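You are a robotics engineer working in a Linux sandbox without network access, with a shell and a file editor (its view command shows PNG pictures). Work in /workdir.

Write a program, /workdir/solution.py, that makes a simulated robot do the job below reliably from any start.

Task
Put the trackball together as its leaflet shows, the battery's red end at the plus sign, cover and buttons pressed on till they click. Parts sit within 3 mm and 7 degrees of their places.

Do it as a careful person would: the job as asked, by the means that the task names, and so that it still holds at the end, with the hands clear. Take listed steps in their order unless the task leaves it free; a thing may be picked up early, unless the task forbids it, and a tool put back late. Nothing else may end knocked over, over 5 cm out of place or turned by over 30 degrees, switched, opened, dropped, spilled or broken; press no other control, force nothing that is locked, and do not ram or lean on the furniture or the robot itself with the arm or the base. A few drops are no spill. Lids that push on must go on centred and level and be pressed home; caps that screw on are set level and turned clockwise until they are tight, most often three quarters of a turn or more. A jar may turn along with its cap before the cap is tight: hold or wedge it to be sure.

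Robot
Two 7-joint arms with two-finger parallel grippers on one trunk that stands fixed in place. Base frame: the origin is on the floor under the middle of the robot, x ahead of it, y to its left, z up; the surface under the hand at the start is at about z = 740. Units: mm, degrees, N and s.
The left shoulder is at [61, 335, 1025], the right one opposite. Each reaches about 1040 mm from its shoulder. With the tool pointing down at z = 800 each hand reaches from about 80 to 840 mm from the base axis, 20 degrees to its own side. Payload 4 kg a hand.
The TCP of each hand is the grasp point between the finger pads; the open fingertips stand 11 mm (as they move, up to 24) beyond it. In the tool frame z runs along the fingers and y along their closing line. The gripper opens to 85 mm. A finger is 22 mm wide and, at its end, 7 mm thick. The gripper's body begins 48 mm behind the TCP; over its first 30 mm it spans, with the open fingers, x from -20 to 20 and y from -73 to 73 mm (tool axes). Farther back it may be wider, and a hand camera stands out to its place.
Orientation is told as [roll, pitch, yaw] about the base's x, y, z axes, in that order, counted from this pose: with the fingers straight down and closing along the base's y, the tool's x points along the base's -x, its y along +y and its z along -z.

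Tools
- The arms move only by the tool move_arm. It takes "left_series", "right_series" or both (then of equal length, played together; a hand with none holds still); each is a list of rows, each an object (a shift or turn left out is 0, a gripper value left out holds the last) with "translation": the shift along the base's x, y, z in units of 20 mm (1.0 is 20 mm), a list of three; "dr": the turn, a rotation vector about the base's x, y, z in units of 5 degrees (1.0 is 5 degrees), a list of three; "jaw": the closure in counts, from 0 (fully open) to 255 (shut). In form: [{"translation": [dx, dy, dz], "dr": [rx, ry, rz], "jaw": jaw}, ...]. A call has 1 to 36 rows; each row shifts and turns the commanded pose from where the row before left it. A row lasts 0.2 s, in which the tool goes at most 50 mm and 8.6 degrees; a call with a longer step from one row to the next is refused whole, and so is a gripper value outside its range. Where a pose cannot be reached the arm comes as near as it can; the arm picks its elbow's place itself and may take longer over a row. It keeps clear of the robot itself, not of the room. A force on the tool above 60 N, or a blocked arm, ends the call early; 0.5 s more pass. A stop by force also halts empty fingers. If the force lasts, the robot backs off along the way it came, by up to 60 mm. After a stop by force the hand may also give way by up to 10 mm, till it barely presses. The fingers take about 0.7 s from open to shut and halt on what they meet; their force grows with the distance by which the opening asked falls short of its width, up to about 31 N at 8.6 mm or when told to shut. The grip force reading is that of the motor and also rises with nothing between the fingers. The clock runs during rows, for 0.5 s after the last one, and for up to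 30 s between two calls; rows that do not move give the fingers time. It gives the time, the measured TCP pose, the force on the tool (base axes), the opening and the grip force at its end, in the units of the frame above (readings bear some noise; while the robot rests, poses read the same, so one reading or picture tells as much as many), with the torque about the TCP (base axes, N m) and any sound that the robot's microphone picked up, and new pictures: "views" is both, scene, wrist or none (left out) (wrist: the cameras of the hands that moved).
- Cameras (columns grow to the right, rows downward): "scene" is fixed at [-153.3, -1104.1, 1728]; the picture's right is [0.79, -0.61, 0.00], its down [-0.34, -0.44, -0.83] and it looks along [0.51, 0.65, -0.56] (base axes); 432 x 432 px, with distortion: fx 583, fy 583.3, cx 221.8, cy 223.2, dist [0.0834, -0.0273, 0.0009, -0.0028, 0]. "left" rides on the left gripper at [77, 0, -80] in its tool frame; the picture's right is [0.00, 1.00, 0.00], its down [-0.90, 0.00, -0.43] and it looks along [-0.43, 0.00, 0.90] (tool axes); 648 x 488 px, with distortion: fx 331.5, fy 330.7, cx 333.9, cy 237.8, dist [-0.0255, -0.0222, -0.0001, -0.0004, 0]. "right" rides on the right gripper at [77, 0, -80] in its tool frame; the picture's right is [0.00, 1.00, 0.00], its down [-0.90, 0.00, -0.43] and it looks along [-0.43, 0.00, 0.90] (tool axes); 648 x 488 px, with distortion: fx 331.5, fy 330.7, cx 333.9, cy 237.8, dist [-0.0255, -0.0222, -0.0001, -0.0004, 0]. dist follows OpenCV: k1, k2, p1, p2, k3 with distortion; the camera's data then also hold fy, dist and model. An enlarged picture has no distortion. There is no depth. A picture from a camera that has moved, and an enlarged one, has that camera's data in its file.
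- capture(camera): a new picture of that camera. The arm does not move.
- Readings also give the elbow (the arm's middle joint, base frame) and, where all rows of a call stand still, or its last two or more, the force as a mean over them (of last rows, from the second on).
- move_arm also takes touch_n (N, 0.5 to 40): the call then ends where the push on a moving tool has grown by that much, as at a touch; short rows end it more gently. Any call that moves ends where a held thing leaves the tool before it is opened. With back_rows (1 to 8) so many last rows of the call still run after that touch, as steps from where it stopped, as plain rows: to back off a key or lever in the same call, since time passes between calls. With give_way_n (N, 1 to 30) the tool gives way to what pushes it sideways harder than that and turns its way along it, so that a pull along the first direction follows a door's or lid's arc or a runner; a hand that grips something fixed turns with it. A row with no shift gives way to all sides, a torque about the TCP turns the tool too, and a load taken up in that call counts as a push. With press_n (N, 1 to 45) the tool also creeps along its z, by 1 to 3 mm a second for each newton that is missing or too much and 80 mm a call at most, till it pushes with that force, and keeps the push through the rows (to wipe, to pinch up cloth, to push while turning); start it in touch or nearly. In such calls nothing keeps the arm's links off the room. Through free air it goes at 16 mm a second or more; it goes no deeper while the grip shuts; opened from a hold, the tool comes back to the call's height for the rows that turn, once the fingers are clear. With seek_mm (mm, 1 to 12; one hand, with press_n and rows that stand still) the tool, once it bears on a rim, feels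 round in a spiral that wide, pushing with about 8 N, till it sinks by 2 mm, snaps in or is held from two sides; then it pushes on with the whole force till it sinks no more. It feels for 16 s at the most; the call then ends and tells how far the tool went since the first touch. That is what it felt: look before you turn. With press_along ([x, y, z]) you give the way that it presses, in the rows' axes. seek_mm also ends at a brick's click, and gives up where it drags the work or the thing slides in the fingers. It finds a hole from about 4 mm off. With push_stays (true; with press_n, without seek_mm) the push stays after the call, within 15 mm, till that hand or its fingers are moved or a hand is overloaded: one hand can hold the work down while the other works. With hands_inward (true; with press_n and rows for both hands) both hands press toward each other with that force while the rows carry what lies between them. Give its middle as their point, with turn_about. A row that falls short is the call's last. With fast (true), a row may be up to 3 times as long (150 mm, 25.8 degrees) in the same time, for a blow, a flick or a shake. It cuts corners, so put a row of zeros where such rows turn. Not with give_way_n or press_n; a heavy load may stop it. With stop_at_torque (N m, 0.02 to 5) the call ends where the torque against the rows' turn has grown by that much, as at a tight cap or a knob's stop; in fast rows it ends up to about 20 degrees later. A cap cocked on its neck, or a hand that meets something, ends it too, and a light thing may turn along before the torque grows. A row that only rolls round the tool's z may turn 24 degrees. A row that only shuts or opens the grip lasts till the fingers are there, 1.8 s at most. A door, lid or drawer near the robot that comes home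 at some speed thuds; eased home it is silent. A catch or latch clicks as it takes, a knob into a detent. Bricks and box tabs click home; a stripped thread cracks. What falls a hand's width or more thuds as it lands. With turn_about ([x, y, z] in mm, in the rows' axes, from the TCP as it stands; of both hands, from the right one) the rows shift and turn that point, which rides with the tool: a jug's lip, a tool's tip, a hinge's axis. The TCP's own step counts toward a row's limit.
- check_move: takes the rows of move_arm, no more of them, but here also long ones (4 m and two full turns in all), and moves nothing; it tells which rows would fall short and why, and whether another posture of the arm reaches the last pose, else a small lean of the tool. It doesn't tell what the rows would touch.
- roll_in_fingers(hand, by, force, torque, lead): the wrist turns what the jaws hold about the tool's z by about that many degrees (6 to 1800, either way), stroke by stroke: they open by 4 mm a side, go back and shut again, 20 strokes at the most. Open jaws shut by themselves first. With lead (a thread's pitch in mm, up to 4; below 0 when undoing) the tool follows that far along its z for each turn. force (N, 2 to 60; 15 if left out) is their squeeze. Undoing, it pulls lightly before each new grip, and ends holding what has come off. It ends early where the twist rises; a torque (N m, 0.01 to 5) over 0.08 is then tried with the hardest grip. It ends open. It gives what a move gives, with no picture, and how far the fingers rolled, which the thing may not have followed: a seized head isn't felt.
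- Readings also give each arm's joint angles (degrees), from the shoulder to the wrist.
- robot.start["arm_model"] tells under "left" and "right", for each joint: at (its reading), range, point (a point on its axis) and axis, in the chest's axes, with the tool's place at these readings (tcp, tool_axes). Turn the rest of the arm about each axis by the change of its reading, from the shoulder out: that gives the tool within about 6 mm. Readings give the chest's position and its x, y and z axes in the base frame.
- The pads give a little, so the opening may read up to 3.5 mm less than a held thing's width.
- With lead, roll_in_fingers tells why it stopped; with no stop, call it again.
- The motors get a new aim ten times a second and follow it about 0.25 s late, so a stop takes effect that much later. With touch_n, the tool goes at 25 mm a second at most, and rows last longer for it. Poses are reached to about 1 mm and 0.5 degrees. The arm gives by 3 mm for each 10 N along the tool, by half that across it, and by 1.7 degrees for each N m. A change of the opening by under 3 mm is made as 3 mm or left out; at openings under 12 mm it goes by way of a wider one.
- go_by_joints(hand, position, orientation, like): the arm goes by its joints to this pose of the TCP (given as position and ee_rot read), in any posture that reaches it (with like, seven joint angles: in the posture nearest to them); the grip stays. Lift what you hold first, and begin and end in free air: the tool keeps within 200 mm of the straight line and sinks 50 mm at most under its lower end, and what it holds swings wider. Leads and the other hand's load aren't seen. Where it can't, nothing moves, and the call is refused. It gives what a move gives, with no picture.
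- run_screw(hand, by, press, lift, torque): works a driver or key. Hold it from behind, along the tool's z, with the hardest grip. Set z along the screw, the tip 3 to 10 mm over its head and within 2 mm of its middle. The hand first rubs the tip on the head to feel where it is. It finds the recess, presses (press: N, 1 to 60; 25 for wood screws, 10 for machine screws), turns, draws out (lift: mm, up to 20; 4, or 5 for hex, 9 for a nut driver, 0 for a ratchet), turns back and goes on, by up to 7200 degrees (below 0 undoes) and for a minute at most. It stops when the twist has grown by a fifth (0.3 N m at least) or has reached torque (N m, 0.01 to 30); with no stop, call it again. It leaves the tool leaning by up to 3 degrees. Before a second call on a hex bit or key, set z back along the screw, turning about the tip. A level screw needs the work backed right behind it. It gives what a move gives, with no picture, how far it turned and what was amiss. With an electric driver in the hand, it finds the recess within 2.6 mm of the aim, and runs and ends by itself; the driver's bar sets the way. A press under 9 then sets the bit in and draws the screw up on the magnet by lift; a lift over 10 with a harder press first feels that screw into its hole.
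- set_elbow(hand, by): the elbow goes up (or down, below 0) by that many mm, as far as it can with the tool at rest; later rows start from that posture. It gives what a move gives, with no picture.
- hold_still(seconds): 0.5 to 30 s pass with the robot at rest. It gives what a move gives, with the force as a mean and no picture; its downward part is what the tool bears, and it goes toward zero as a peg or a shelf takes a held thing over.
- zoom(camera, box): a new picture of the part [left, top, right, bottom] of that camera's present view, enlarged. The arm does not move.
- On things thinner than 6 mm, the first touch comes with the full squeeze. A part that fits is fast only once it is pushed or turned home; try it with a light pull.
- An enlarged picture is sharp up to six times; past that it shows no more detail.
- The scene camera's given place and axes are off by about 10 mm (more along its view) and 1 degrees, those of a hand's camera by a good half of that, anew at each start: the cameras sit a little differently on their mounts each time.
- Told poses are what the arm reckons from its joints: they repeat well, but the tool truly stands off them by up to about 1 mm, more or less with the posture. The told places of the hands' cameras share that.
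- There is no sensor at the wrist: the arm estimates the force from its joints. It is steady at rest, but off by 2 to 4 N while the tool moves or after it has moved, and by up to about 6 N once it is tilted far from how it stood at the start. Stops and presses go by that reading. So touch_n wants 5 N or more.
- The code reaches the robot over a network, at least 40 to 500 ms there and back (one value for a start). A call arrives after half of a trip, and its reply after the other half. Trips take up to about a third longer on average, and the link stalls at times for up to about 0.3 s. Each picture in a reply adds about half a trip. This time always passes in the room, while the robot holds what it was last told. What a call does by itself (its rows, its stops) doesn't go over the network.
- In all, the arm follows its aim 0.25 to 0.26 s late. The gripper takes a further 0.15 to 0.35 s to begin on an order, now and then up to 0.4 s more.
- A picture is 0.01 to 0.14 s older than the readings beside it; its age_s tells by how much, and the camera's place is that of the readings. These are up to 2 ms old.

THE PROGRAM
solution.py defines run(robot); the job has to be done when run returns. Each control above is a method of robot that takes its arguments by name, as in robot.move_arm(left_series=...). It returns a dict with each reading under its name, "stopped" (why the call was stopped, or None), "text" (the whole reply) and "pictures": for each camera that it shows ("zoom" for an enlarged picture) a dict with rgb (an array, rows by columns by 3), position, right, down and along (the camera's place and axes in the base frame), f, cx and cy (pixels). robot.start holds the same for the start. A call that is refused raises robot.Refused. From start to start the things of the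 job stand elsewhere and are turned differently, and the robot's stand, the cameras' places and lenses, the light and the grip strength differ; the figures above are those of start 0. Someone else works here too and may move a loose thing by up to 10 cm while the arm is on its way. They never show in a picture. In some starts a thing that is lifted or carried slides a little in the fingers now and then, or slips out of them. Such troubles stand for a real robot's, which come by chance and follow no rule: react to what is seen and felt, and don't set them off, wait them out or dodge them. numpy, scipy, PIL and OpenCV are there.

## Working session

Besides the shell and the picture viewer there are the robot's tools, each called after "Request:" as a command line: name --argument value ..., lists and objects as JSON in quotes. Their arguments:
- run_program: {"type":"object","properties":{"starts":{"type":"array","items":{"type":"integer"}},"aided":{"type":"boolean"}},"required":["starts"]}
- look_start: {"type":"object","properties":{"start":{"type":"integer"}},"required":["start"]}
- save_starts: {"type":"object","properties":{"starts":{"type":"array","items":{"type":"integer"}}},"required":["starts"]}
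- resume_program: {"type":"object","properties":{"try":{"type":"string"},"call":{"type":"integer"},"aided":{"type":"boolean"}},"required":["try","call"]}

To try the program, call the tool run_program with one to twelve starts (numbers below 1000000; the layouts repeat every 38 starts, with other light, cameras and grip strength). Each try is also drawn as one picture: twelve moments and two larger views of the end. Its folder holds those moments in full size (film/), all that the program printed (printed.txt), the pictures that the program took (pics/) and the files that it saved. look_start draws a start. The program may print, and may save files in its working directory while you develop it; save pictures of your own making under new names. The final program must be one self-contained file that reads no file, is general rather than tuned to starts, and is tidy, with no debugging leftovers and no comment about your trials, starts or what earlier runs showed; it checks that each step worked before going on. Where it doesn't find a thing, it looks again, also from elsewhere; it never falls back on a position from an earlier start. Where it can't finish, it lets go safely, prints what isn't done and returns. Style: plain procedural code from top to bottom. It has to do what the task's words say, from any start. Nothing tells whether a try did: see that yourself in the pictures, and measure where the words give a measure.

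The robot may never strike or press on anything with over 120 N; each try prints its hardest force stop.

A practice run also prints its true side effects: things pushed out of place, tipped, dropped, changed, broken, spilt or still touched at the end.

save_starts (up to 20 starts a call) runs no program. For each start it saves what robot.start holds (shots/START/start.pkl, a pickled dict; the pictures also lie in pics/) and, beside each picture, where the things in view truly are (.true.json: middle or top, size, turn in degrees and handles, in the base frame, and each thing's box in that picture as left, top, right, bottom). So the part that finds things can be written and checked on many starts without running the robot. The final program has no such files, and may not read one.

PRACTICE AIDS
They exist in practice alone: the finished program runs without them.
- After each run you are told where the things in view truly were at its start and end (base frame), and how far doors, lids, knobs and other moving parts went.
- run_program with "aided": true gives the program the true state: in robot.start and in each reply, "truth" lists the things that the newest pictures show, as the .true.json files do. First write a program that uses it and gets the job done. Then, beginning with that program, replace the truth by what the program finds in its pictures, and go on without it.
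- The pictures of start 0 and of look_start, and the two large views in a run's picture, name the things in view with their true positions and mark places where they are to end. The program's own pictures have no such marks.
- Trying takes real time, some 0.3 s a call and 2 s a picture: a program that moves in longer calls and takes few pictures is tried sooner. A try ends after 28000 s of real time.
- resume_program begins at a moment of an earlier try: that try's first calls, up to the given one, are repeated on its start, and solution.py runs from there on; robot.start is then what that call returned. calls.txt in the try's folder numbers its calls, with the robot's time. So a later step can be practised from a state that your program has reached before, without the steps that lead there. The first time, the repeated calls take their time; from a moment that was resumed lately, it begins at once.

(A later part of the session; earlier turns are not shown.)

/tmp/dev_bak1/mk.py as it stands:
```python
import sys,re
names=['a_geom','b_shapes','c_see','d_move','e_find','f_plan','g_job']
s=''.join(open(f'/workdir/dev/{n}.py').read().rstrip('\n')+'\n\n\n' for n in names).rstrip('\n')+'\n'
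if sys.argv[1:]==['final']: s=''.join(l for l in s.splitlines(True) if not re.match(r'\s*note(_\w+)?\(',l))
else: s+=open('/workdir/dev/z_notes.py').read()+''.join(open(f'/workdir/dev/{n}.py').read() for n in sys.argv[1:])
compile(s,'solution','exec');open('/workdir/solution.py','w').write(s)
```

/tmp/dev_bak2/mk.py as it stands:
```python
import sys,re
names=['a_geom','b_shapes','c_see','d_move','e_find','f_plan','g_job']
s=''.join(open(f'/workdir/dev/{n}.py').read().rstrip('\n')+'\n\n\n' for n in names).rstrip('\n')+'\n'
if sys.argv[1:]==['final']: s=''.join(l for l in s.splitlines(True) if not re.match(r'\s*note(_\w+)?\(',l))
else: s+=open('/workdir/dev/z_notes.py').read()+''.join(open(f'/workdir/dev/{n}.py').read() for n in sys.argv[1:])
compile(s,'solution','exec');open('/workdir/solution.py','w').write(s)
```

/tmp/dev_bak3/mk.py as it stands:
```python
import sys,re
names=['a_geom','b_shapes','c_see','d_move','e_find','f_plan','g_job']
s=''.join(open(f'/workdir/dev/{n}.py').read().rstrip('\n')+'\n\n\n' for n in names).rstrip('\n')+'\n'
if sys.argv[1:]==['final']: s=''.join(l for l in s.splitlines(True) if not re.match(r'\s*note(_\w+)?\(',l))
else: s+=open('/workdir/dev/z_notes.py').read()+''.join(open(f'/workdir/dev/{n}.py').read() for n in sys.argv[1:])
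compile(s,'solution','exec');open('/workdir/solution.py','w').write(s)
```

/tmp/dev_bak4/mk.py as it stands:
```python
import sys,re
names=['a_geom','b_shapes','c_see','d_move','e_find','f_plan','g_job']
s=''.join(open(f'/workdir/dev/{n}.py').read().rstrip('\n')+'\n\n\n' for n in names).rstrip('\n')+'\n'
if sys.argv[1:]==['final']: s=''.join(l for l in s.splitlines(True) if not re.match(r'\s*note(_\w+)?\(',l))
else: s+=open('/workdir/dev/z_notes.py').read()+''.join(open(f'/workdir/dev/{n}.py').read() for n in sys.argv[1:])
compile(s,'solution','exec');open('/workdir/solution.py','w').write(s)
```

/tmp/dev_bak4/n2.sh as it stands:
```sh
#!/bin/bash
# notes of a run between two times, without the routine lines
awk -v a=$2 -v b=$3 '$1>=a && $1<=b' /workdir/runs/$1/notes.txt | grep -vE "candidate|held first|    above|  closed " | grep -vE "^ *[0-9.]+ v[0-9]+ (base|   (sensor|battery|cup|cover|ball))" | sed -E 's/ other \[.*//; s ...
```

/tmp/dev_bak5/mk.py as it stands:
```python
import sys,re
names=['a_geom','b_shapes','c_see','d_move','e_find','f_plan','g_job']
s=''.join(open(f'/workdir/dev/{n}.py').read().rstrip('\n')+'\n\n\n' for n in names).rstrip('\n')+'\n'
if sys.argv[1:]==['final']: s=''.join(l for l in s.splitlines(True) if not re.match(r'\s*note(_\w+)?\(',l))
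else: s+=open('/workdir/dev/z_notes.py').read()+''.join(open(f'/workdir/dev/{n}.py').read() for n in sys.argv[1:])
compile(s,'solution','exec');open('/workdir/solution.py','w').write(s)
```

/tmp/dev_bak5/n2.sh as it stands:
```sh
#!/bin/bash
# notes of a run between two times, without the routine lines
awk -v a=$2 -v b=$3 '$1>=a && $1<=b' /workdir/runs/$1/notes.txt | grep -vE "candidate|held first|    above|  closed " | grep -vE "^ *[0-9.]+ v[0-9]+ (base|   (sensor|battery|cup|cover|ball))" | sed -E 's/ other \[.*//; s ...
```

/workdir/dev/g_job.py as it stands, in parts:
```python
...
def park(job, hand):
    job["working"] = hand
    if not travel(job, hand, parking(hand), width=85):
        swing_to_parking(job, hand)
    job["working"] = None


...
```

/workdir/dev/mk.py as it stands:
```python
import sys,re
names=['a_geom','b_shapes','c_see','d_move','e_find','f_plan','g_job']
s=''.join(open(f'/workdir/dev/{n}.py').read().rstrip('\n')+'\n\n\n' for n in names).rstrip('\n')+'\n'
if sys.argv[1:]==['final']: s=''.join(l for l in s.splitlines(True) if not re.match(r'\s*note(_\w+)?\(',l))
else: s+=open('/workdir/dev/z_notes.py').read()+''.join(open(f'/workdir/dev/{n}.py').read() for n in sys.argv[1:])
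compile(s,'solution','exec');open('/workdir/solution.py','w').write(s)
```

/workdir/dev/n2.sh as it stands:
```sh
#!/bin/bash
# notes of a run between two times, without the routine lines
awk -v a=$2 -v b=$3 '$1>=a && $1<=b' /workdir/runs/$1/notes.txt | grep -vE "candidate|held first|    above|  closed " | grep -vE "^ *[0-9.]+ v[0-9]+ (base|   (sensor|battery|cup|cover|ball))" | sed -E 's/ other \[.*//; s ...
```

```bash
cd /workdir/dev && ./n2.sh 038_start3 0 359 260 | head -40; ./n2.sh 038_start3 930 1100 200 | head -60; ls /workdir; ls /workdir/*/038_start3 | head -30
```

```text
329.5 v10 calibrate right [ 2.21 -2.62 0.97 -0.12 -0.13 0.04] [0.81 0.95 0.94 0.99 0.99 0.93 0.85] [1340. 238. 830. 317.]
350.0 v14 calibrate left [ 2.05 1.95 -5.13 -0.4 0.03 0.44] [0.94 0.99 0.97 0.95 0.92 0.93] [1213. 223. 801. 214.]
350.0 v14 base [ 0.4 -0.33 -0.62 0.08 0.01 -0.02] 0.88 945
358.6 v16 base [-0.35 0.32 0.09 -0.01 0.01 -0.07] 0.95 368
358.6 v16 inspect sensor 0.81 [[0.64 0.77]] 
358.6 v16 PLAN battery left 14 [33.98 0. 0. ] [98.3 -0. -0. ] [ 3. -0. 22.19] 3.35 False
944.9 v149 track battery 1 [ 0.18 0.22 -1.23 0.5 -0.75 -0.36] 1.00 [-0.02 -0.16 1.23 -0.5 0.76 -0.14] 0.86
946.4 v150 track battery 1 [ 1.07 1.03 -2.45 0.87 -1.34 -0.05] 0.79 [-1.17 -0.8 2.45 -0.88 1.34 0.14] 0.78
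946.4 v150 track battery 2 [ 0.03 -0.01 -0.11 0.1 -0.16 0.05] 0.88 [-0.03 -0.03 0.11 -0.1 0.16 0.03] 0.88
946.4 v150 pick at [567.49 8.8 747.1 ] -146.60 open 19 
949.6 v150 down [ 1.11 -1.08 5.51 0.19 -0.09 0.22]
950.6 v150 SETBACK ['battery']
979.6 v159 base [-0.14 0.27 -0.08 -0.01 0.04 0.24] 0.94 1202
979.6 v159 PLAN battery left 14 [-146.31 -27. 0. ] [-81.63 -27. 0. ] [-1.46 0. 24.46] 21.05 False
997.5 v160 track battery 1 [-1.21 -0.83 -2.25 0.07 -0.11 -0.34] 0.91 [ 1.16 0.75 2.25 -0.07 0.11 -0.01] 0.93
999.0 v161 track battery 1 [-1.26 -1.02 -0.98 -0.51 0.77 0.06] 0.87 [ 0.93 0.51 0.98 0.51 -0.77 -0.06] 0.84
999.0 v161 track battery 2 [ 0.55 0.44 0.49 0.22 -0.33 0.14] 0.88 [-0.35 -0.21 -0.49 -0.22 0.33 0.08] 0.86
999.0 v161 pick at [567.26 8.02 747.1 ] -146.43 open 19 
1002.2 v161 down [-0.41 -0.06 0.09 0.17 0.42 0.02]
1003.6 v162 grip [-0.37 0.1 0.2 0.04 0.04 0.09] 1.00 
1007.7 v163 held [ 0.06 -0.02 0.08 0. -0.01 0.01] 0.96 
1007.7 v164 base [-0.01 0.56 0.02 0.03 -0.01 0.16] 0.82 92
1009.1 v165 held [ 0.04 -0.03 0.06 0.01 0. 0.02] 0.96 
1009.1 v166 base [ 0.17 -0.2 0.34 0.02 -0.04 0. ] 0.77 72
1012.0 v166 STOP 5 the force on the tool change
1012.0 v166 lowered (0, 0) [0.74 0.2 0.56] fall 0.00 [-0.2 1.9 1.7]
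1022.1 v168 base [-0.18 -0.28 0.07 -0. -0. -0.28] 0.94 365
1022.1 v168 inspect battery 0.95 [[0.68 0.5 ]] 
1022.1 v168 still sensor 0.91 (0.802348336805399, 0.48319201063138334)
dev
pics
runs
shots
solution.py
start0
calls.txt
film
film.png
notes.txt
pics
printed.txt
solution.py
views.pkl
```

View /workdir/runs/038_start3/film.png

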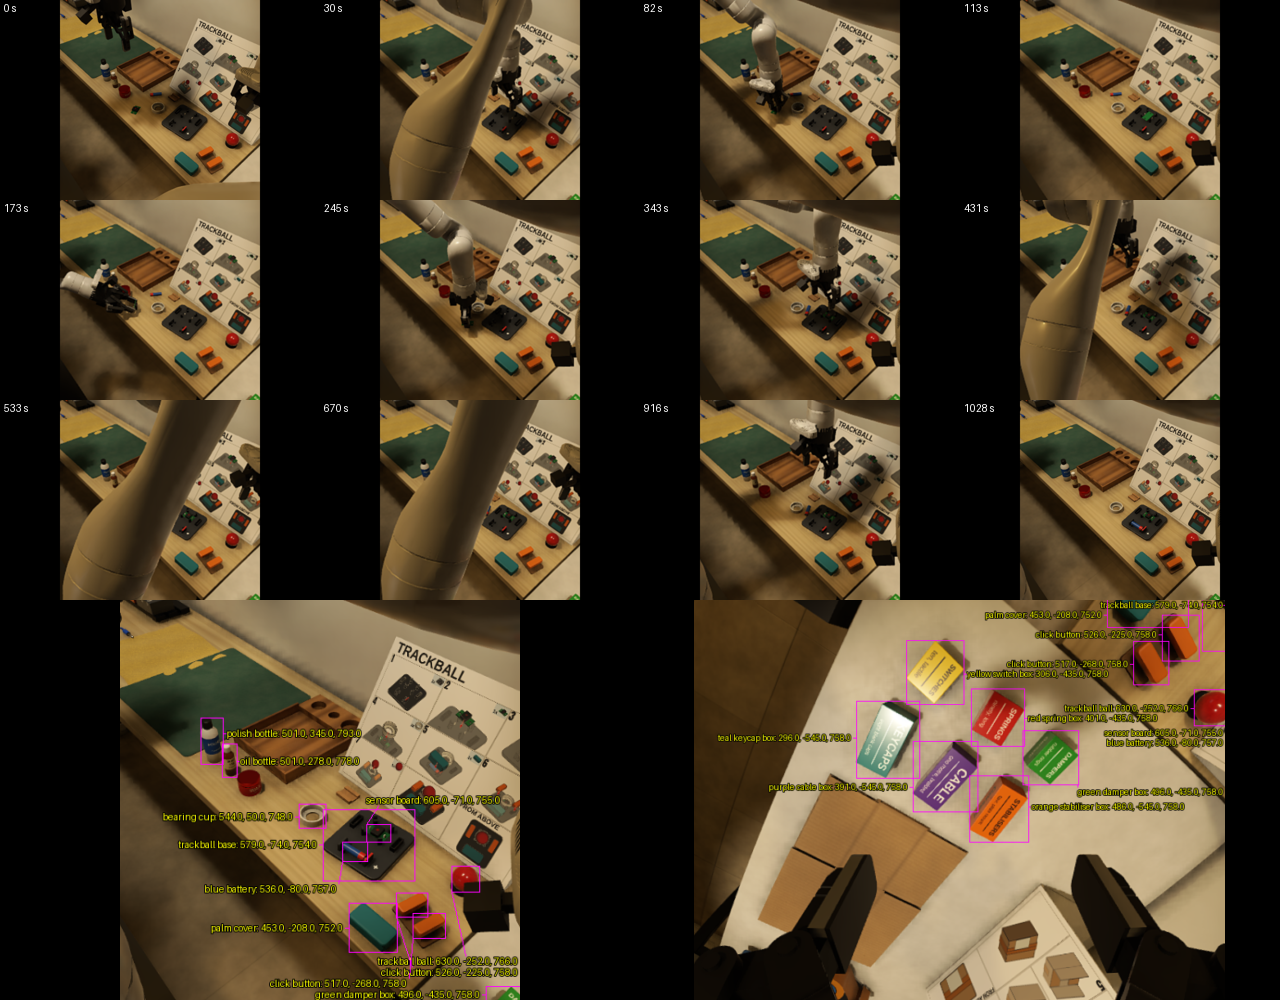

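```bash
cd /workdir/dev && cat dbg.py v1.py z_notes.py; ls /workdir/runs/038_start3/pics | head -30; head -c 1500 /workdir/runs/038_start3/notes.txt
```

```text
import sys,pickle,os
sys.path.insert(0,'/workdir/dev')
from mos import mosaic
import numpy as np, cv2
np.set_printoptions(precision=2,suppress=True,linewidth=170)
def load(*names):
    g={'__name__':'sol'}
    for n in names: exec(compile(open(f'/workdir/dev/{n}.py').read(),n,'exec'),g)
    return g
def gam(rgb,g=0.6): return (255*(rgb[...,::-1]/255.)**g).astype('uint8').copy()
def overlay(G,view,items,reach=1.0,z=2,crop=True,size=None):
    im=cv2.resize(gam(view['rgb']),None,fx=z,fy=z,interpolation=cv2.INTER_CUBIC);allp=[]
    for camera,pieces,pose,bl in items:
        o=G['outline_in_view'](view,camera,pieces,pose,bl)
        off,w,_=G['find_edges'](view,o,reach)
        for p,n,d,k,s in zip(o['pixels'],o['normals'],off,w,o['scale']):
            q=(p+0.5)*z-0.5;allp.append(q)
            c=(0,0,255) if k<0.2 else (0,255,0) if abs(d/s)<2*(0.15+0.35/s) else (0,255,255)
            cv2.circle(im,(int(q[0]*8),int(q[1]*8)),9,c,-1,cv2.LINE_AA,3)
    if crop and allp:
        a=np.array(allp);lo=np.maximum(a.min(0)-25,0).astype(int);hi=(a.max(0)+25).astype(int)
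        im=im[lo[1]:hi[1],lo[0]:hi[0]]
    if size:
        k=min(size/im.shape[1],size/im.shape[0]);im=cv2.resize(im,None,fx=k,fy=k,interpolation=cv2.INTER_AREA)
    return im
def orth(G,v,cam,o,ax,ay,xr,yr,s=5,grid=10,g=0.55,gain=None):
    xs=np.arange(xr[0],xr[1],1/s);ys=np.arange(yr[1],yr[0],-1/s)
    X,Y=np.meshgrid(xs,ys)
    P=np.array(o)+X[...,None]*np.array(ax)+Y[...,None]*np.array(ay)
    uv=G['project'](v,G['apply'](G['inverse'](cam),P)).astype('float32')
    im=cv2.remap(gam(v['rgb'],g),uv[...,0],uv[...,1],cv2.INTER_CUBIC)
    if gain: im=np.clip((im.astype(float)-np.percentile(im,1))*gain,0,255).astype('uint8')
    ov=im.copy()
    for x in range(int(np.ceil(xr[0]/grid))*grid,int(xr[1]),grid):
        u=int(round((x-xr[0])*s));cv2.line(ov,(u,0),(u,im.shape[0]),(255,255,0),1);cv2.putText(im,str(x),(u+1,10),0,0.4,(0,255,255),1)
    for y in range(int(np.ceil(yr[0]/grid))*grid,int(yr[1]),grid):
        u=int(round((yr[1]-y)*s));cv2.line(ov,(0,u),(im.shape[1],u),(255,255,0),1);cv2.putText(im,str(y),(0,u-1),0,0.4,(0,255,255),1)
    return cv2.addWeighted(im,0.75,ov,0.25,0)
def wire(G,v,cam,pieces,pose,z=2,g=0.55,gain=None,col=(0,255,0)):
    im=cv2.resize(gam(v['rgb'],g),None,fx=z,fy=z,interpolation=cv2.INTER_CUBIC)
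    if gain: im=np.clip((im.astype(float)-np.percentile(im,1))*gain,0,255).astype('uint8')
    eye=G['apply'](G['inverse'](pose),cam[:3,3]);sol=[p for p in pieces if 'planes' in p]
    for p in pieces:
        e=p['edges'];to=G['unit'](eye-e[:,:3]);f1=(e[:,6:9]*to).sum(1)>0;f2=(e[:,9:]*to).sum(1)>0
        k=(f1!=f2)|(f1&f2&((e[:,6:9]*e[:,9:]).sum(1)<0.93));k&=~G['rays_hit'](sol,e[:,:3]+to*0.3,eye,-0.1)
        for q in G['project'](v,G['apply'](G['inverse'](cam)@pose,e[k,:3])):
            q=(q+0.5)*z-0.5;cv2.circle(im,(int(q[0]*8),int(q[1]*8)),5,col,-1,cv2.LINE_AA,3)
    return im
import json,glob
def pics(run):
    out=[]
    for f in sorted(glob.glob(f'/workdir/runs/{run}*/pics/*.png')):
        j=json.load(open(f[:-4]+'.json'));j['rgb']=cv2.imread(f)[...,::-1].copy();j['name']=os.path.basename(f)[:-4];out.append(j)
    return out
def loadlog(path):
    L,T=pickle.load(open(path,'rb'))
    bias={v['hand']:v['tool'][:3,3]-v['read'][:3,3] for v in L if v['tag']=='start'}
    for v in L: v['rgb']=cv2.imdecode(v['rgb'],1);v['tool'][:3,3]-=bias[v['hand']]
    return L,T
def loadviews(run):
    out=[];p=glob.glob(f'/workdir/runs/{run}/views.pkl')[0]
    with open(p,'rb') as f:
        while True:
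            try: v=pickle.load(f)
            except EOFError: break
            v['rgb']=cv2.imdecode(v['rgb'],1);out.append(v)
    return out
ALL=['a_geom','b_shapes','c_see','d_move','e_find','f_plan','g_job']
def loadall():
    G=load(*ALL);G['note']=lambda *a:print(*a);return G
from dbg import *
import sys
G=loadall();V=loadviews(sys.argv[1])
ks=eval(sys.argv[2]);cols=int(sys.argv[3]);sc=float(sys.argv[4])
mosaic([gam(V[k]['rgb']) for k in ks],cols,'/tmp/a.png',sc,[f"{k} w{V[k]['width']} t{V[k]['clock']}" for k in ks])


import pickle
np.set_printoptions(precision=2, suppress=True, linewidth=200)
LOG = {"views": 0, "clock": 0.0, "file": open("notes.txt", "w")}
def fmt(a):
    if isinstance(a, float): return "%.2f" % a
    if isinstance(a, list):
        try: return str(np.array(a, float)).replace("\n", "")
        except Exception: return str(a)
    return str(a)
def note(*args):
    print("%6.1f v%d" % (LOG["clock"], LOG["views"]), *map(fmt, args), flush=True, file=LOG["file"])
def note_view(job, view):
    v = {k: view[k] for k in view if k != "rgb"}
    v.update(rgb=cv2.imencode(".png", view["rgb"])[1], clock=LOG["clock"], mounts={h: m.copy() for h, m in job["mounts"].items()}, base=job["base"],
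             fitted=list(job["fitted"]), loose=[dict(p) for p in job["loose"]], leaflets=job["leaflets"], truth=job["readings"].get("truth"))
    with open("views.pkl", "ab") as f: pickle.dump(v, f)
    LOG["views"] += 1
def note_reply(job, name, arguments, reply):
    LOG["clock"] = reply.get("clock", LOG["clock"])
    odd = [l[:260] for l in reply["text"].split("\n") if name not in ("capture", "zoom") and not l.startswith(("left", "right", "clock", "chest")) and l.strip()]
    if odd: note("    [%s]" % name, odd)
def note_state(job):
    note("base", job["base"][:3, 3], heading(job["base"]), "leaflet", [f[:2, 3] for f in job["leaflets"]])
    for p in job["loose"]: note("  ", p["kind"], p["pose"][:3, 3], heading(p["pose"]), "up", p["pose"][2, :3])
NAMES = {"sensor": "sensor board", "battery": "blue battery", "cup": "bearing cup", "cover": "palm cover", "button": "click button", "ball": "trackball ball"}
MID = {"sensor": 5, "battery": 0, "cup": 8, "cover": 12, "button": 11, "ball": 0}
def truth_of(job, kind, pose=None):
    T = [t for t in job["readings"].get("truth") or [] if NAMES[kind].split()[-1] == t["name"].split()[-1]]
    if not T: return ""
    if pose is None: return [(t["centre"], t["yaw"], t["tilt"]) for t in T]
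    c = apply(pose, [0, 0, MID[kind]]); t = min(T, key=lambda t: norm(c - t["centre"]))
    return "ERR %s tilt true %s est %.1f" % (c - t["centre"], t["tilt"], math.degrees(math.asin(abs(pose[2, 0])) if kind == "battery" else math.acos(np.clip(pose[2, 2], -1, 1))))
156_left.json
156_left.png
157_left.json
157_left.png
158_right.json
158_right.png
166_left.json
166_left.png
169_left.json
169_left.png
171_left.json
171_left.png
174_right.json
174_right.png
176_right.json
176_right.png
178_right.json
178_right.png
181_right.json
181_right.png
183_right.json
183_right.png
185_right.json
185_right.png
187_right.json
187_right.png
191_left.json
191_left.png
193_left.json
193_left.png
 317.5 v6   candidate [579.08 -75.46 740.  ] [ 0. -0.  1.] 0.75 804 0.85
 329.5 v10 calibrate right [ 2.21 -2.62  0.97 -0.12 -0.13  0.04] [0.81 0.95 0.94 0.99 0.99 0.93 0.85] [1340.  238.  830.  317.]
 350.0 v14 calibrate left [ 2.05  1.95 -5.13 -0.4   0.03  0.44] [0.94 0.99 0.97 0.95 0.92 0.93] [1213.  223.  801.  214.]
 350.0 v14   base [ 0.4  -0.33 -0.62  0.08  0.01 -0.02] 0.88 945 other [ 0.45 -0.38] 0.87 0.88
 350.0 v14   candidate [604.91 -70.78 750.08] [0.   0.02 1.  ] 0.75 441 0.80
 350.0 v14   candidate [605.76 -72.11 747.27] [-0.03 -0.02  1.  ] 0.53 91 0.57
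 350.0 v14   candidate [567.8    8.27 746.97] [ 0.02 -0.05  1.  ] 0.83 450 0.76
 350.0 v14   candidate [567.87   8.31 746.96] [0.01 0.02 1.  ] 0.82 444 0.47
 350.0 v14 base [578.61 -74.32 740.  ] -81.63 leaflet [[ 676. -104.]]
 350.0 v14    sensor [604.91 -70.78 750.08] -81.41 up [0.   0.02 1.  ]
 350.0 v14    battery [567.8    8.27 747.1 ] -146.02 up [ 0. -0.  1.]
 358.6 v16   base [-0.35  0.32  0.09 -0.01  0.01 -0.07] 0.95 368 other [-0.35  0.33] 0.95 0.95
 358.6 v16   inspect sensor 0.81 [[0.64 0.77]] 
 358.6 v16 PLAN battery left 14 [33.98  0.    0.  ] [98.3 -0.  -0. ] [ 3.   -0.   22.19] 3.35 False
 363.3 v17   track battery 1 [-0.28  0.29 -1.03  0.76 -1.14 -0.35] 1.00 [-0.02 -0.1   1.03 -0.76  1.14 -0.04] 0.95
 364.8 v18   track battery 1 [ 1.49  1.1  -2.3   0.86 -1.29 -0.04] 0.79 [-1.08 -0.74  2.3  -0.86  1.29  0.07] 0.78
 364.8 v18   track battery 2 [-0.45 -0.35  0.88 -0.23  0.35 -0.01] 0.86 [ 0.06  0.09 
```

```bash
cd /workdir/dev && cat > x_two.py <<'EOF'


class Enough(Exception): pass
_advance = advance
def advance(job, kind):
    if kind == "cup":
        park(job, job["working"] or "left")
        raise Enough
    return _advance(job, kind)
_run2 = run
def run(robot):
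    try: _run2(robot)
    except Enough: print("stopped before the cup")
EOF
cat > x_nodetour.py <<'EOF'


def edge_pinches(kind): return []
EOF
python3 mk.py x_res x_two x_nodetour
```

```text
(no output)
```

Request:
resume_program --try "037_start3" --call 131

```text
start 3: the program ran to its end; ended at 498 s after 106 calls; force stops 0; side effects: none; picture: runs/039_start3/film.png
truly, at the start (base frame, mm): trackball base middle [578.0, -74.0, 754.0], turned -82.0 degrees; sensor board middle [479.0, 101.0, 745.0], turned 26.0 degrees; blue battery middle [594.0, 114.0, 747.0], turned 146.0 degrees; bearing cup middle [548.0, 44.0, 748.0], turned 176.0 degrees; trackball ball middle [630.0, -252.0, 766.0], turned -87.0 degrees; palm cover middle [453.0, -208.0, 752.0], turned -88.0 degrees; click button middle [526.0, -225.0, 758.0], turned -102.0 degrees; click button middle [517.0, -268.0, 758.0], turned -102.0 degrees; button holder middle [521.0, -247.0, 747.0], turned -102.0 degrees; ball stand middle [630.0, -252.0, 744.0], turned -87.0 degrees; green damper box middle [496.0, -435.0, 758.0], turned -93.0 degrees; red spring box middle [401.0, -435.0, 758.0], turned -85.0 degrees; wax tin middle [501.0, 205.0, 758.0], turned -90.0 degrees; orange stabiliser box middle [486.0, -545.0, 758.0], turned -87.0 degrees; oil bottle middle [501.0, 278.0, 778.0], turned -90.0 degrees; trackball leaflet middle [770.0, -94.0, 873.0], turned -90.0 degrees
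truly, at the end (base frame, mm): trackball base middle [579.0, -74.0, 754.0], turned -82.0 degrees; sensor board middle [605.0, -71.0, 755.0], turned 99.0 degrees; blue battery middle [536.0, -80.0, 757.0], turned -81.0 degrees; bearing cup middle [546.0, 47.0, 748.0], turned 175.0 degrees; trackball ball middle [630.0, -252.0, 766.0], turned -87.0 degrees; palm cover middle [453.0, -208.0, 752.0], turned -88.0 degrees; click button middle [526.0, -225.0, 758.0], turned -102.0 degrees; click button middle [517.0, -268.0, 758.0], turned -102.0 degrees; red spring box middle [401.0, -435.0, 758.0], turned -85.0 degrees; purple cable box middle [391.0, -545.0, 758.0], turned -96.0 degrees; yellow switch box middle [306.0, -435.0, 758.0], turned -98.0 degrees; teal keycap box middle [296.0, -545.0, 758.0], turned -86.0 degrees; polish bottle middle [501.0, 345.0, 793.0], turned -90.0 degrees; green damper box middle [496.0, -435.0, 758.0], turned -93.0 degrees; orange stabiliser box middle [486.0, -545.0, 758.0], turned -87.0 degrees; oil bottle middle [501.0, 278.0, 778.0], turned -90.0 degrees
stopped before the cup
```

```bash
cd /workdir/dev && ./n2.sh 039_start3 0 1100 200 | head -70
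```

```text
331.6 v10 calibrate right [ 2.1 -2.99 0.92 -0.15 -0.15 -0.05] [0.82 0.95 0.94 0.99 1. 0.93 0.83] [1340. 227. 813. 301.]
352.7 v14 calibrate left [ 2.18 1.98 -5.13 -0.35 -0.03 0.42] [0.85 0.97 0.99 0.92 0.92 0.91] [1179. 238. 796. 221.]
352.7 v14 base [ 0.43 -0.64 -0.62 0.07 -0.01 -0.06] 0.85 917
352.7 v14 button [ 516.66 -271.16 747.56] 167.59 up [0.02 0.15 0.99]
352.7 v14 button [ 526.47 -225.47 747. ] 168.01 up [0. 0. 1.]
368.1 v16 base [-0.36 0.8 0.05 0.01 0.01 -0.01] 0.94 363
368.1 v16 inspect sensor 0.88 [[0.45 0.89]] 
368.1 v16 PLAN battery
368.1 v16 DRAG left [120. -0. 0.] [21.62 14.45 0. ]
385.2 v16 STOP 5 the force on the tool change
387.2 v16 dragged [21.15 14.99 -0.41 -0.09 0.05 0.05] [-1.1 -0.9 1.3]
388.9 v16 SETBACK ['battery']
414.8 v25 base [-0.05 0.19 -0.32 0.02 0.01 0.31] 0.87 1080
414.8 v25 button [ 516.8 -271.36 747.39] 167.99 up [0.01 0.15 0.99]
414.8 v25 button [ 526.32 -225.53 747. ] 168.08 up [0. 0. 1.]
414.8 v25 PLAN battery right 50 [-56.31 -0. -0. ] [-135. -0. 0.] [-3. -0. 17.16] 6.67 True
437.2 v26 track battery 1 [ 1.15 -0.85 -1.81 0.47 -0.71 0.18] 1.00 [-0.07 0.14 1.81 -0.47 0.71 -0.11] 1.00
438.8 v27 track battery 1 [ 0.55 -0.28 -0.72 0.47 -0.7 0.35] 1.00 [-0.22 0.37 0.72 -0.47 0.7 -0.32] 1.00
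438.8 v27 track battery 2 [-0.11 -0.2 -0.39 -0.22 0.33 -0.5 ] 0.97 [-0.01 0.07 0.39 0.22 -0.33 0.03] 0.96
438.8 v27 pick at [578.6 14.63 747.1 ] -146.69 open 55 
442.0 v27 down [-0.01 0.57 -0.16 0.13 -0.03 -0.06]
443.9 v28 grip [ 0.39 0.18 0.06 0.02 0.01 -0.26] 0.96 
445.7 v28 set down [ 480. -128. 747.]
448.9 v29 held [-0.11 0.01 0.21 -0.02 0. 0.08] 0.92 
451.7 v29 STOP 5 the force on the tool chang
454.8 v29 SETBACK ['battery']
454.8 v29 PLAN battery left 14 [134.72 -0.18 0. ] [-81.53 -0. 0. ] [ 0. 0. 20.49] 1.00 False
465.5 v30 track battery 1 [-0.88 0.89 -0.1 0.36 0.35 -0. ] 1.00 [ 0.02 -0.07 0.25 -0.49 -0.48 0.12] 1.00
467.8 v31 track battery 1 [-0.46 0.16 -0.02 0.27 0.27 0.1 ] 0.94 [-0.03 0.02 0.02 -0.27 -0.27 -0.02] 0.94
467.8 v31 track battery 2 [ 0.41 -0.31 0.7 0.1 0.1 0.18] 0.95 [-0.11 0.16 -0.7 -0.1 -0.1 0. ] 0.95
467.8 v31 pick at [ 479.28 -127.28 747.1 ] 135.09 open 28 
471.1 v31 down [ 0.49 0.22 0.33 -0.16 0.09 0.19]
472.4 v32 grip [-0.46 -0. -0.05 -0. -0.05 0.01] 0.92 
478.1 v33 held [ 0.07 0.11 -0.04 -0. -0.01 0.04] 0.97 
478.1 v34 base [-0.02 0.03 0.27 -0. -0.03 0.12] 0.98 104
479.4 v35 held [ 0.07 0.11 -0.11 -0. -0.02 -0.01] 1.00 
479.4 v36 base [ 0.09 0.2 0.28 0.01 -0.04 0.03] 0.99 108
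482.8 v36 lowered (0, 0) [ 0.44 0.37 -0.31] fall 0.00 [-0.4 -0.2 0.3]
491.8 v38 base [-0.11 -0.11 0.03 -0.01 0. -0.24] 0.94 366
491.8 v38 inspect battery 0.95 [[0.2 0.65]] 
491.8 v38 still sensor 0.85 (0.5423390675080764, 0.422469850450449)
```

Request:
resume_program --try "037_start8" --call 201

```text
start 8: the program ran to its end; ended at 768 s after 103 calls; force stops 0; side effects: none; picture: runs/040_start8/film.png
truly, at the start (base frame, mm): trackball base middle [581.0, 10.0, 754.0], turned -90.0 degrees; sensor board middle [620.0, 223.0, 745.0], turned 28.0 degrees; blue battery middle [625.0, 104.0, 747.0], turned 8.0 degrees; bearing cup middle [531.0, 199.0, 748.0], turned 86.0 degrees; trackball ball middle [626.0, -163.0, 766.0], turned -95.0 degrees; palm cover middle [459.0, -119.0, 752.0], turned -52.0 degrees; click button middle [534.0, -100.0, 757.0], turned -165.0 degrees; click button middle [554.0, -163.0, 758.0], turned -86.0 degrees; wax tin middle [501.0, 305.0, 758.0], turned -90.0 degrees; card cradle middle [641.0, 150.0, 744.0], turned -90.0 degrees; button holder middle [553.0, -141.0, 747.0], turned -86.0 degrees; green damper box middle [496.0, -335.0, 758.0], turned -93.0 degrees; ball stand middle [626.0, -163.0, 744.0], turned -95.0 degrees; oil bottle middle [501.0, 378.0, 778.0], turned -90.0 degrees; red spring box middle [401.0, -335.0, 758.0], turned -85.0 degrees; trackball leaflet middle [781.0, -3.0, 873.0], turned -90.0 degrees
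truly, at the end (base frame, mm): trackball base middle [581.0, 10.0, 754.0], turned -90.0 degrees; sensor board middle [607.0, 10.0, 755.0], turned 90.0 degrees; blue battery middle [538.0, 10.0, 757.0], turned -90.0 degrees; bearing cup middle [531.0, 199.0, 748.0], turned 86.0 degrees; trackball ball middle [626.0, -163.0, 766.0], turned -95.0 degrees; palm cover middle [459.0, -119.0, 752.0], turned -52.0 degrees; click button middle [534.0, -100.0, 757.0], turned -165.0 degrees; click button middle [554.0, -163.0, 758.0], turned -86.0 degrees; polish bottle middle [501.0, 445.0, 793.0], turned -90.0 degrees; purple cable box middle [391.0, -445.0, 758.0], turned -96.0 degrees; teal keycap box middle [296.0, -445.0, 758.0], turned -86.0 degrees; orange stabiliser box middle [486.0, -445.0, 758.0], turned -87.0 degrees; oil bottle middle [501.0, 378.0, 778.0], turned -90.0 degrees; red spring box middle [401.0, -335.0, 758.0], turned -85.0 degrees; yellow switch box middle [306.0, -335.0, 758.0], turned -98.0 degrees; brown carton left wall middle [376.0, -625.0, 748.0], turned to 2.0 degrees (shut 90.0, open 0.0)
truly, parts that move: brown carton left wall turns from 90 (shut) to 0 (open) degrees: 2 at the start, 2 to 2 on the way, 2 at the end
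stopped before the cup
```

```bash
cd /workdir/dev && ./n2.sh 040_start8 0 1100 200 | head -70; python3 mk.py x_res x_two
```

```text
548.0 v10 calibrate right [ 0.92 2.59 -4.53 -0.29 -0.23 -0.19] [0.69 0.86 0.97 0.98 0.98 0.96 0.87] [1261. 403. 800. 186.]
573.9 v14 calibrate left [ 9.04 -4.48 -4.18 0.24 -0.36 0.25] [0.8 0.98 0.97 1. 0.95 0.89 0.87] [1317. 276. 867. 276.]
573.9 v14 base [-0.01 -0.23 -0.71 -0.02 0.06 0.05] 0.88 1024
573.9 v14 button [ 534.45 -100.96 747. ] 105.45 up [-0. -0. 1.]
573.9 v14 button [ 553.76 -163.78 747. ] 3.94 up [-0. -0. 1.]
590.6 v16 base [ 0.12 0.4 -0.19 -0.01 0. -0.15] 0.93 364
590.6 v16 inspect sensor 0.68 [[0.12 1.11]] 
590.6 v16 PLAN battery
590.6 v16 DRAG left [90. -0. 0.] [-23.94 -10.13 0. ]
614.6 v16 STOP 5 the force on the tool change
617.0 v16 dragged [-24.65 -9.97 0.13 -0.1 0.09 -0.08] [ 1.5 -0.3 1.9]
620.0 v16 SETBACK ['battery']
659.6 v25 base [-0.06 0.07 -0.18 -0.05 0.09 0.06] 0.95 1314
659.6 v25 button [ 534.6 -100.64 747. ] 105.46 up [-0. -0. 1.]
659.6 v25 button [ 553.85 -163.81 747. ] 4.31 up [-0. -0. 1.]
659.6 v25 PLAN battery left 50 [113.64 -0. -0.32] [45. 0. 0.] [-6. 0. 17.16] 7.41 True
695.7 v26 track battery 1 [-0.34 -0.15 0.4 -0.1 0.24 -0.38] 1.00 [-0. 0. 0.01 -0.03 0.06 -0. ] 1.00
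698.6 v27 track battery 1 [ 0.18 -0.32 0.56 0.15 -0.35 -0.51] 1.00 [ 0. -0.02 0.05 -0.15 0.35 0.21] 1.00
698.6 v27 track battery 2 [-0.16 0.28 -0.47 -0.06 0.13 0.25] 1.00 [ 0. 0.02 -0.02 0.06 -0.13 -0.09] 1.00
698.6 v27 pick at [526.28 8.81 757.68] -156.89 open 64 
703.3 v27 down [ 0.37 0.1 0.56 0.04 0.06 -0.08]
705.6 v28 grip [0.42 0.09 0.04 0. 0.01 0.1 ] 1.00 
708.1 v28 set down [576. 128. 747.]
711.3 v29 held [-0.09 -0.03 -0.1 0.04 0. -0.15] 1.00 
716.0 v29 STOP 5 the force on the tool change
719.8 v29 SETBACK ['battery']
719.8 v29 PLAN battery left 14 [134.88 -0.01 0. ] [-90.17 -0. 0. ] [ 0. 0. 20.49] 1.00 False
724.3 v30 track battery 1 [ 0.18 -0.55 -1.01 -1.62 -1.6 -0.24] 0.97 [ 0.09 -0.08 0.24 1.61 1.59 -0.05] 0.98
727.1 v31 track battery 1 [-0.35 0.68 -0.31 0.09 0.09 0.52] 0.95 [ 0.12 -0.13 0.31 -0.09 -0.09 -0.15] 0.94
727.1 v31 track battery 2 [ 0.36 -0.45 0.96 -0.87 -0.87 -0.16] 0.96 [-0.2 0.18 -0.96 0.87 0.87 0.01] 0.97
727.1 v31 pick at [575.5 127.81 747.1 ] 134.80 open 28 
731.9 v31 down [ 0.14 -0.23 -0.3 0.17 -0.28 -0.16]
733.9 v32 grip [-0.61 0.2 -0.03 -0. -0.02 0.08] 0.98 
742.1 v33 held [ 0.05 0.04 -0.21 0. 0.01 0.03] 1.00 
742.1 v34 base [-0.27 0.1 -0.11 0.01 0.01 0.22] 0.97 105
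745.2 v35 held [ 0.05 0.06 -0.21 0. -0. -0.01] 0.98 
745.2 v36 base [ 0.18 -0.47 0.01 0.01 0. -0.03] 0.97 103
750.2 v36 STOP 5 the force on the tool change
750.2 v36 lowered (0, 0) [ 0.21 0.18 -0.11] fall 0.00 [-1.2 -2.1 1. ]
761.5 v38 base [-0.01 0.67 -0.06 -0.02 0. -0.25] 0.94 366
761.5 v38 inspect battery 0.94 [[1.15 1.06]] 
761.5 v38 still sensor 0.72 (0.3357006755211131, 0.785727578461511)
```

Request:
resume_program --try "037_start3" --call 131

```text
start 3: the program ran to its end; ended at 432 s after 80 calls; force stops 0; side effects: none; picture: runs/041_start3/film.png
truly, at the start (base frame, mm): trackball base middle [578.0, -74.0, 754.0], turned -82.0 degrees; sensor board middle [479.0, 101.0, 745.0], turned 26.0 degrees; blue battery middle [594.0, 114.0, 747.0], turned 146.0 degrees; bearing cup middle [548.0, 44.0, 748.0], turned 176.0 degrees; trackball ball middle [630.0, -252.0, 766.0], turned -87.0 degrees; palm cover middle [453.0, -208.0, 752.0], turned -88.0 degrees; click button middle [526.0, -225.0, 758.0], turned -102.0 degrees; click button middle [517.0, -268.0, 758.0], turned -102.0 degrees; button holder middle [521.0, -247.0, 747.0], turned -102.0 degrees; ball stand middle [630.0, -252.0, 744.0], turned -87.0 degrees; green damper box middle [496.0, -435.0, 758.0], turned -93.0 degrees; red spring box middle [401.0, -435.0, 758.0], turned -85.0 degrees; wax tin middle [501.0, 205.0, 758.0], turned -90.0 degrees; orange stabiliser box middle [486.0, -545.0, 758.0], turned -87.0 degrees; oil bottle middle [501.0, 278.0, 778.0], turned -90.0 degrees; trackball leaflet middle [770.0, -94.0, 873.0], turned -90.0 degrees
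truly, at the end (base frame, mm): trackball base middle [579.0, -74.0, 754.0], turned -82.0 degrees; sensor board middle [605.0, -71.0, 755.0], turned 99.0 degrees; blue battery middle [536.0, -81.0, 757.0], turned -81.0 degrees; bearing cup middle [546.0, 47.0, 748.0], turned 175.0 degrees; trackball ball middle [630.0, -252.0, 766.0], turned -87.0 degrees; palm cover middle [453.0, -208.0, 752.0], turned -88.0 degrees; click button middle [526.0, -225.0, 758.0], turned -102.0 degrees; click button middle [517.0, -268.0, 758.0], turned -102.0 degrees; red spring box middle [401.0, -435.0, 758.0], turned -85.0 degrees; purple cable box middle [391.0, -545.0, 758.0], turned -96.0 degrees; yellow switch box middle [306.0, -435.0, 758.0], turned -98.0 degrees; teal keycap box middle [296.0, -545.0, 758.0], turned -86.0 degrees; green damper box middle [496.0, -435.0, 758.0], turned -93.0 degrees; polish bottle middle [501.0, 345.0, 793.0], turned -90.0 degrees; orange stabiliser box middle [486.0, -545.0, 758.0], turned -87.0 degrees; oil bottle middle [501.0, 278.0, 778.0], turned -90.0 degrees
stopped before the cup
```

Request:
resume_program --try "037_start8" --call 201

```text
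start 8: the program ran to its end; ended at 681 s after 78 calls; force stops 0; side effects: none; picture: runs/042_start8/film.png
truly, at the start (base frame, mm): trackball base middle [581.0, 10.0, 754.0], turned -90.0 degrees; sensor board middle [620.0, 223.0, 745.0], turned 28.0 degrees; blue battery middle [625.0, 104.0, 747.0], turned 8.0 degrees; bearing cup middle [531.0, 199.0, 748.0], turned 86.0 degrees; trackball ball middle [626.0, -163.0, 766.0], turned -95.0 degrees; palm cover middle [459.0, -119.0, 752.0], turned -52.0 degrees; click button middle [534.0, -100.0, 757.0], turned -165.0 degrees; click button middle [554.0, -163.0, 758.0], turned -86.0 degrees; wax tin middle [501.0, 305.0, 758.0], turned -90.0 degrees; card cradle middle [641.0, 150.0, 744.0], turned -90.0 degrees; button holder middle [553.0, -141.0, 747.0], turned -86.0 degrees; green damper box middle [496.0, -335.0, 758.0], turned -93.0 degrees; ball stand middle [626.0, -163.0, 744.0], turned -95.0 degrees; oil bottle middle [501.0, 378.0, 778.0], turned -90.0 degrees; red spring box middle [401.0, -335.0, 758.0], turned -85.0 degrees; trackball leaflet middle [781.0, -3.0, 873.0], turned -90.0 degrees
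truly, at the end (base frame, mm): trackball base middle [581.0, 10.0, 754.0], turned -90.0 degrees; sensor board middle [607.0, 10.0, 755.0], turned 90.0 degrees; blue battery middle [538.0, 11.0, 757.0], turned -90.0 degrees; bearing cup middle [531.0, 199.0, 748.0], turned 86.0 degrees; trackball ball middle [626.0, -163.0, 766.0], turned -95.0 degrees; palm cover middle [459.0, -119.0, 752.0], turned -52.0 degrees; click button middle [534.0, -100.0, 757.0], turned -165.0 degrees; click button middle [554.0, -163.0, 758.0], turned -86.0 degrees; polish bottle middle [501.0, 445.0, 793.0], turned -90.0 degrees; purple cable box middle [391.0, -445.0, 758.0], turned -96.0 degrees; teal keycap box middle [296.0, -445.0, 758.0], turned -86.0 degrees; orange stabiliser box middle [486.0, -445.0, 758.0], turned -87.0 degrees; oil bottle middle [501.0, 378.0, 778.0], turned -90.0 degrees; red spring box middle [401.0, -335.0, 758.0], turned -85.0 degrees; yellow switch box middle [306.0, -335.0, 758.0], turned -98.0 degrees; brown carton left wall middle [376.0, -625.0, 748.0], turned to 2.0 degrees (shut 90.0, open 0.0)
truly, parts that move: brown carton left wall turns from 90 (shut) to 0 (open) degrees: 2 at the start, 2 to 2 on the way, 2 at the end
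stopped before the cup
```

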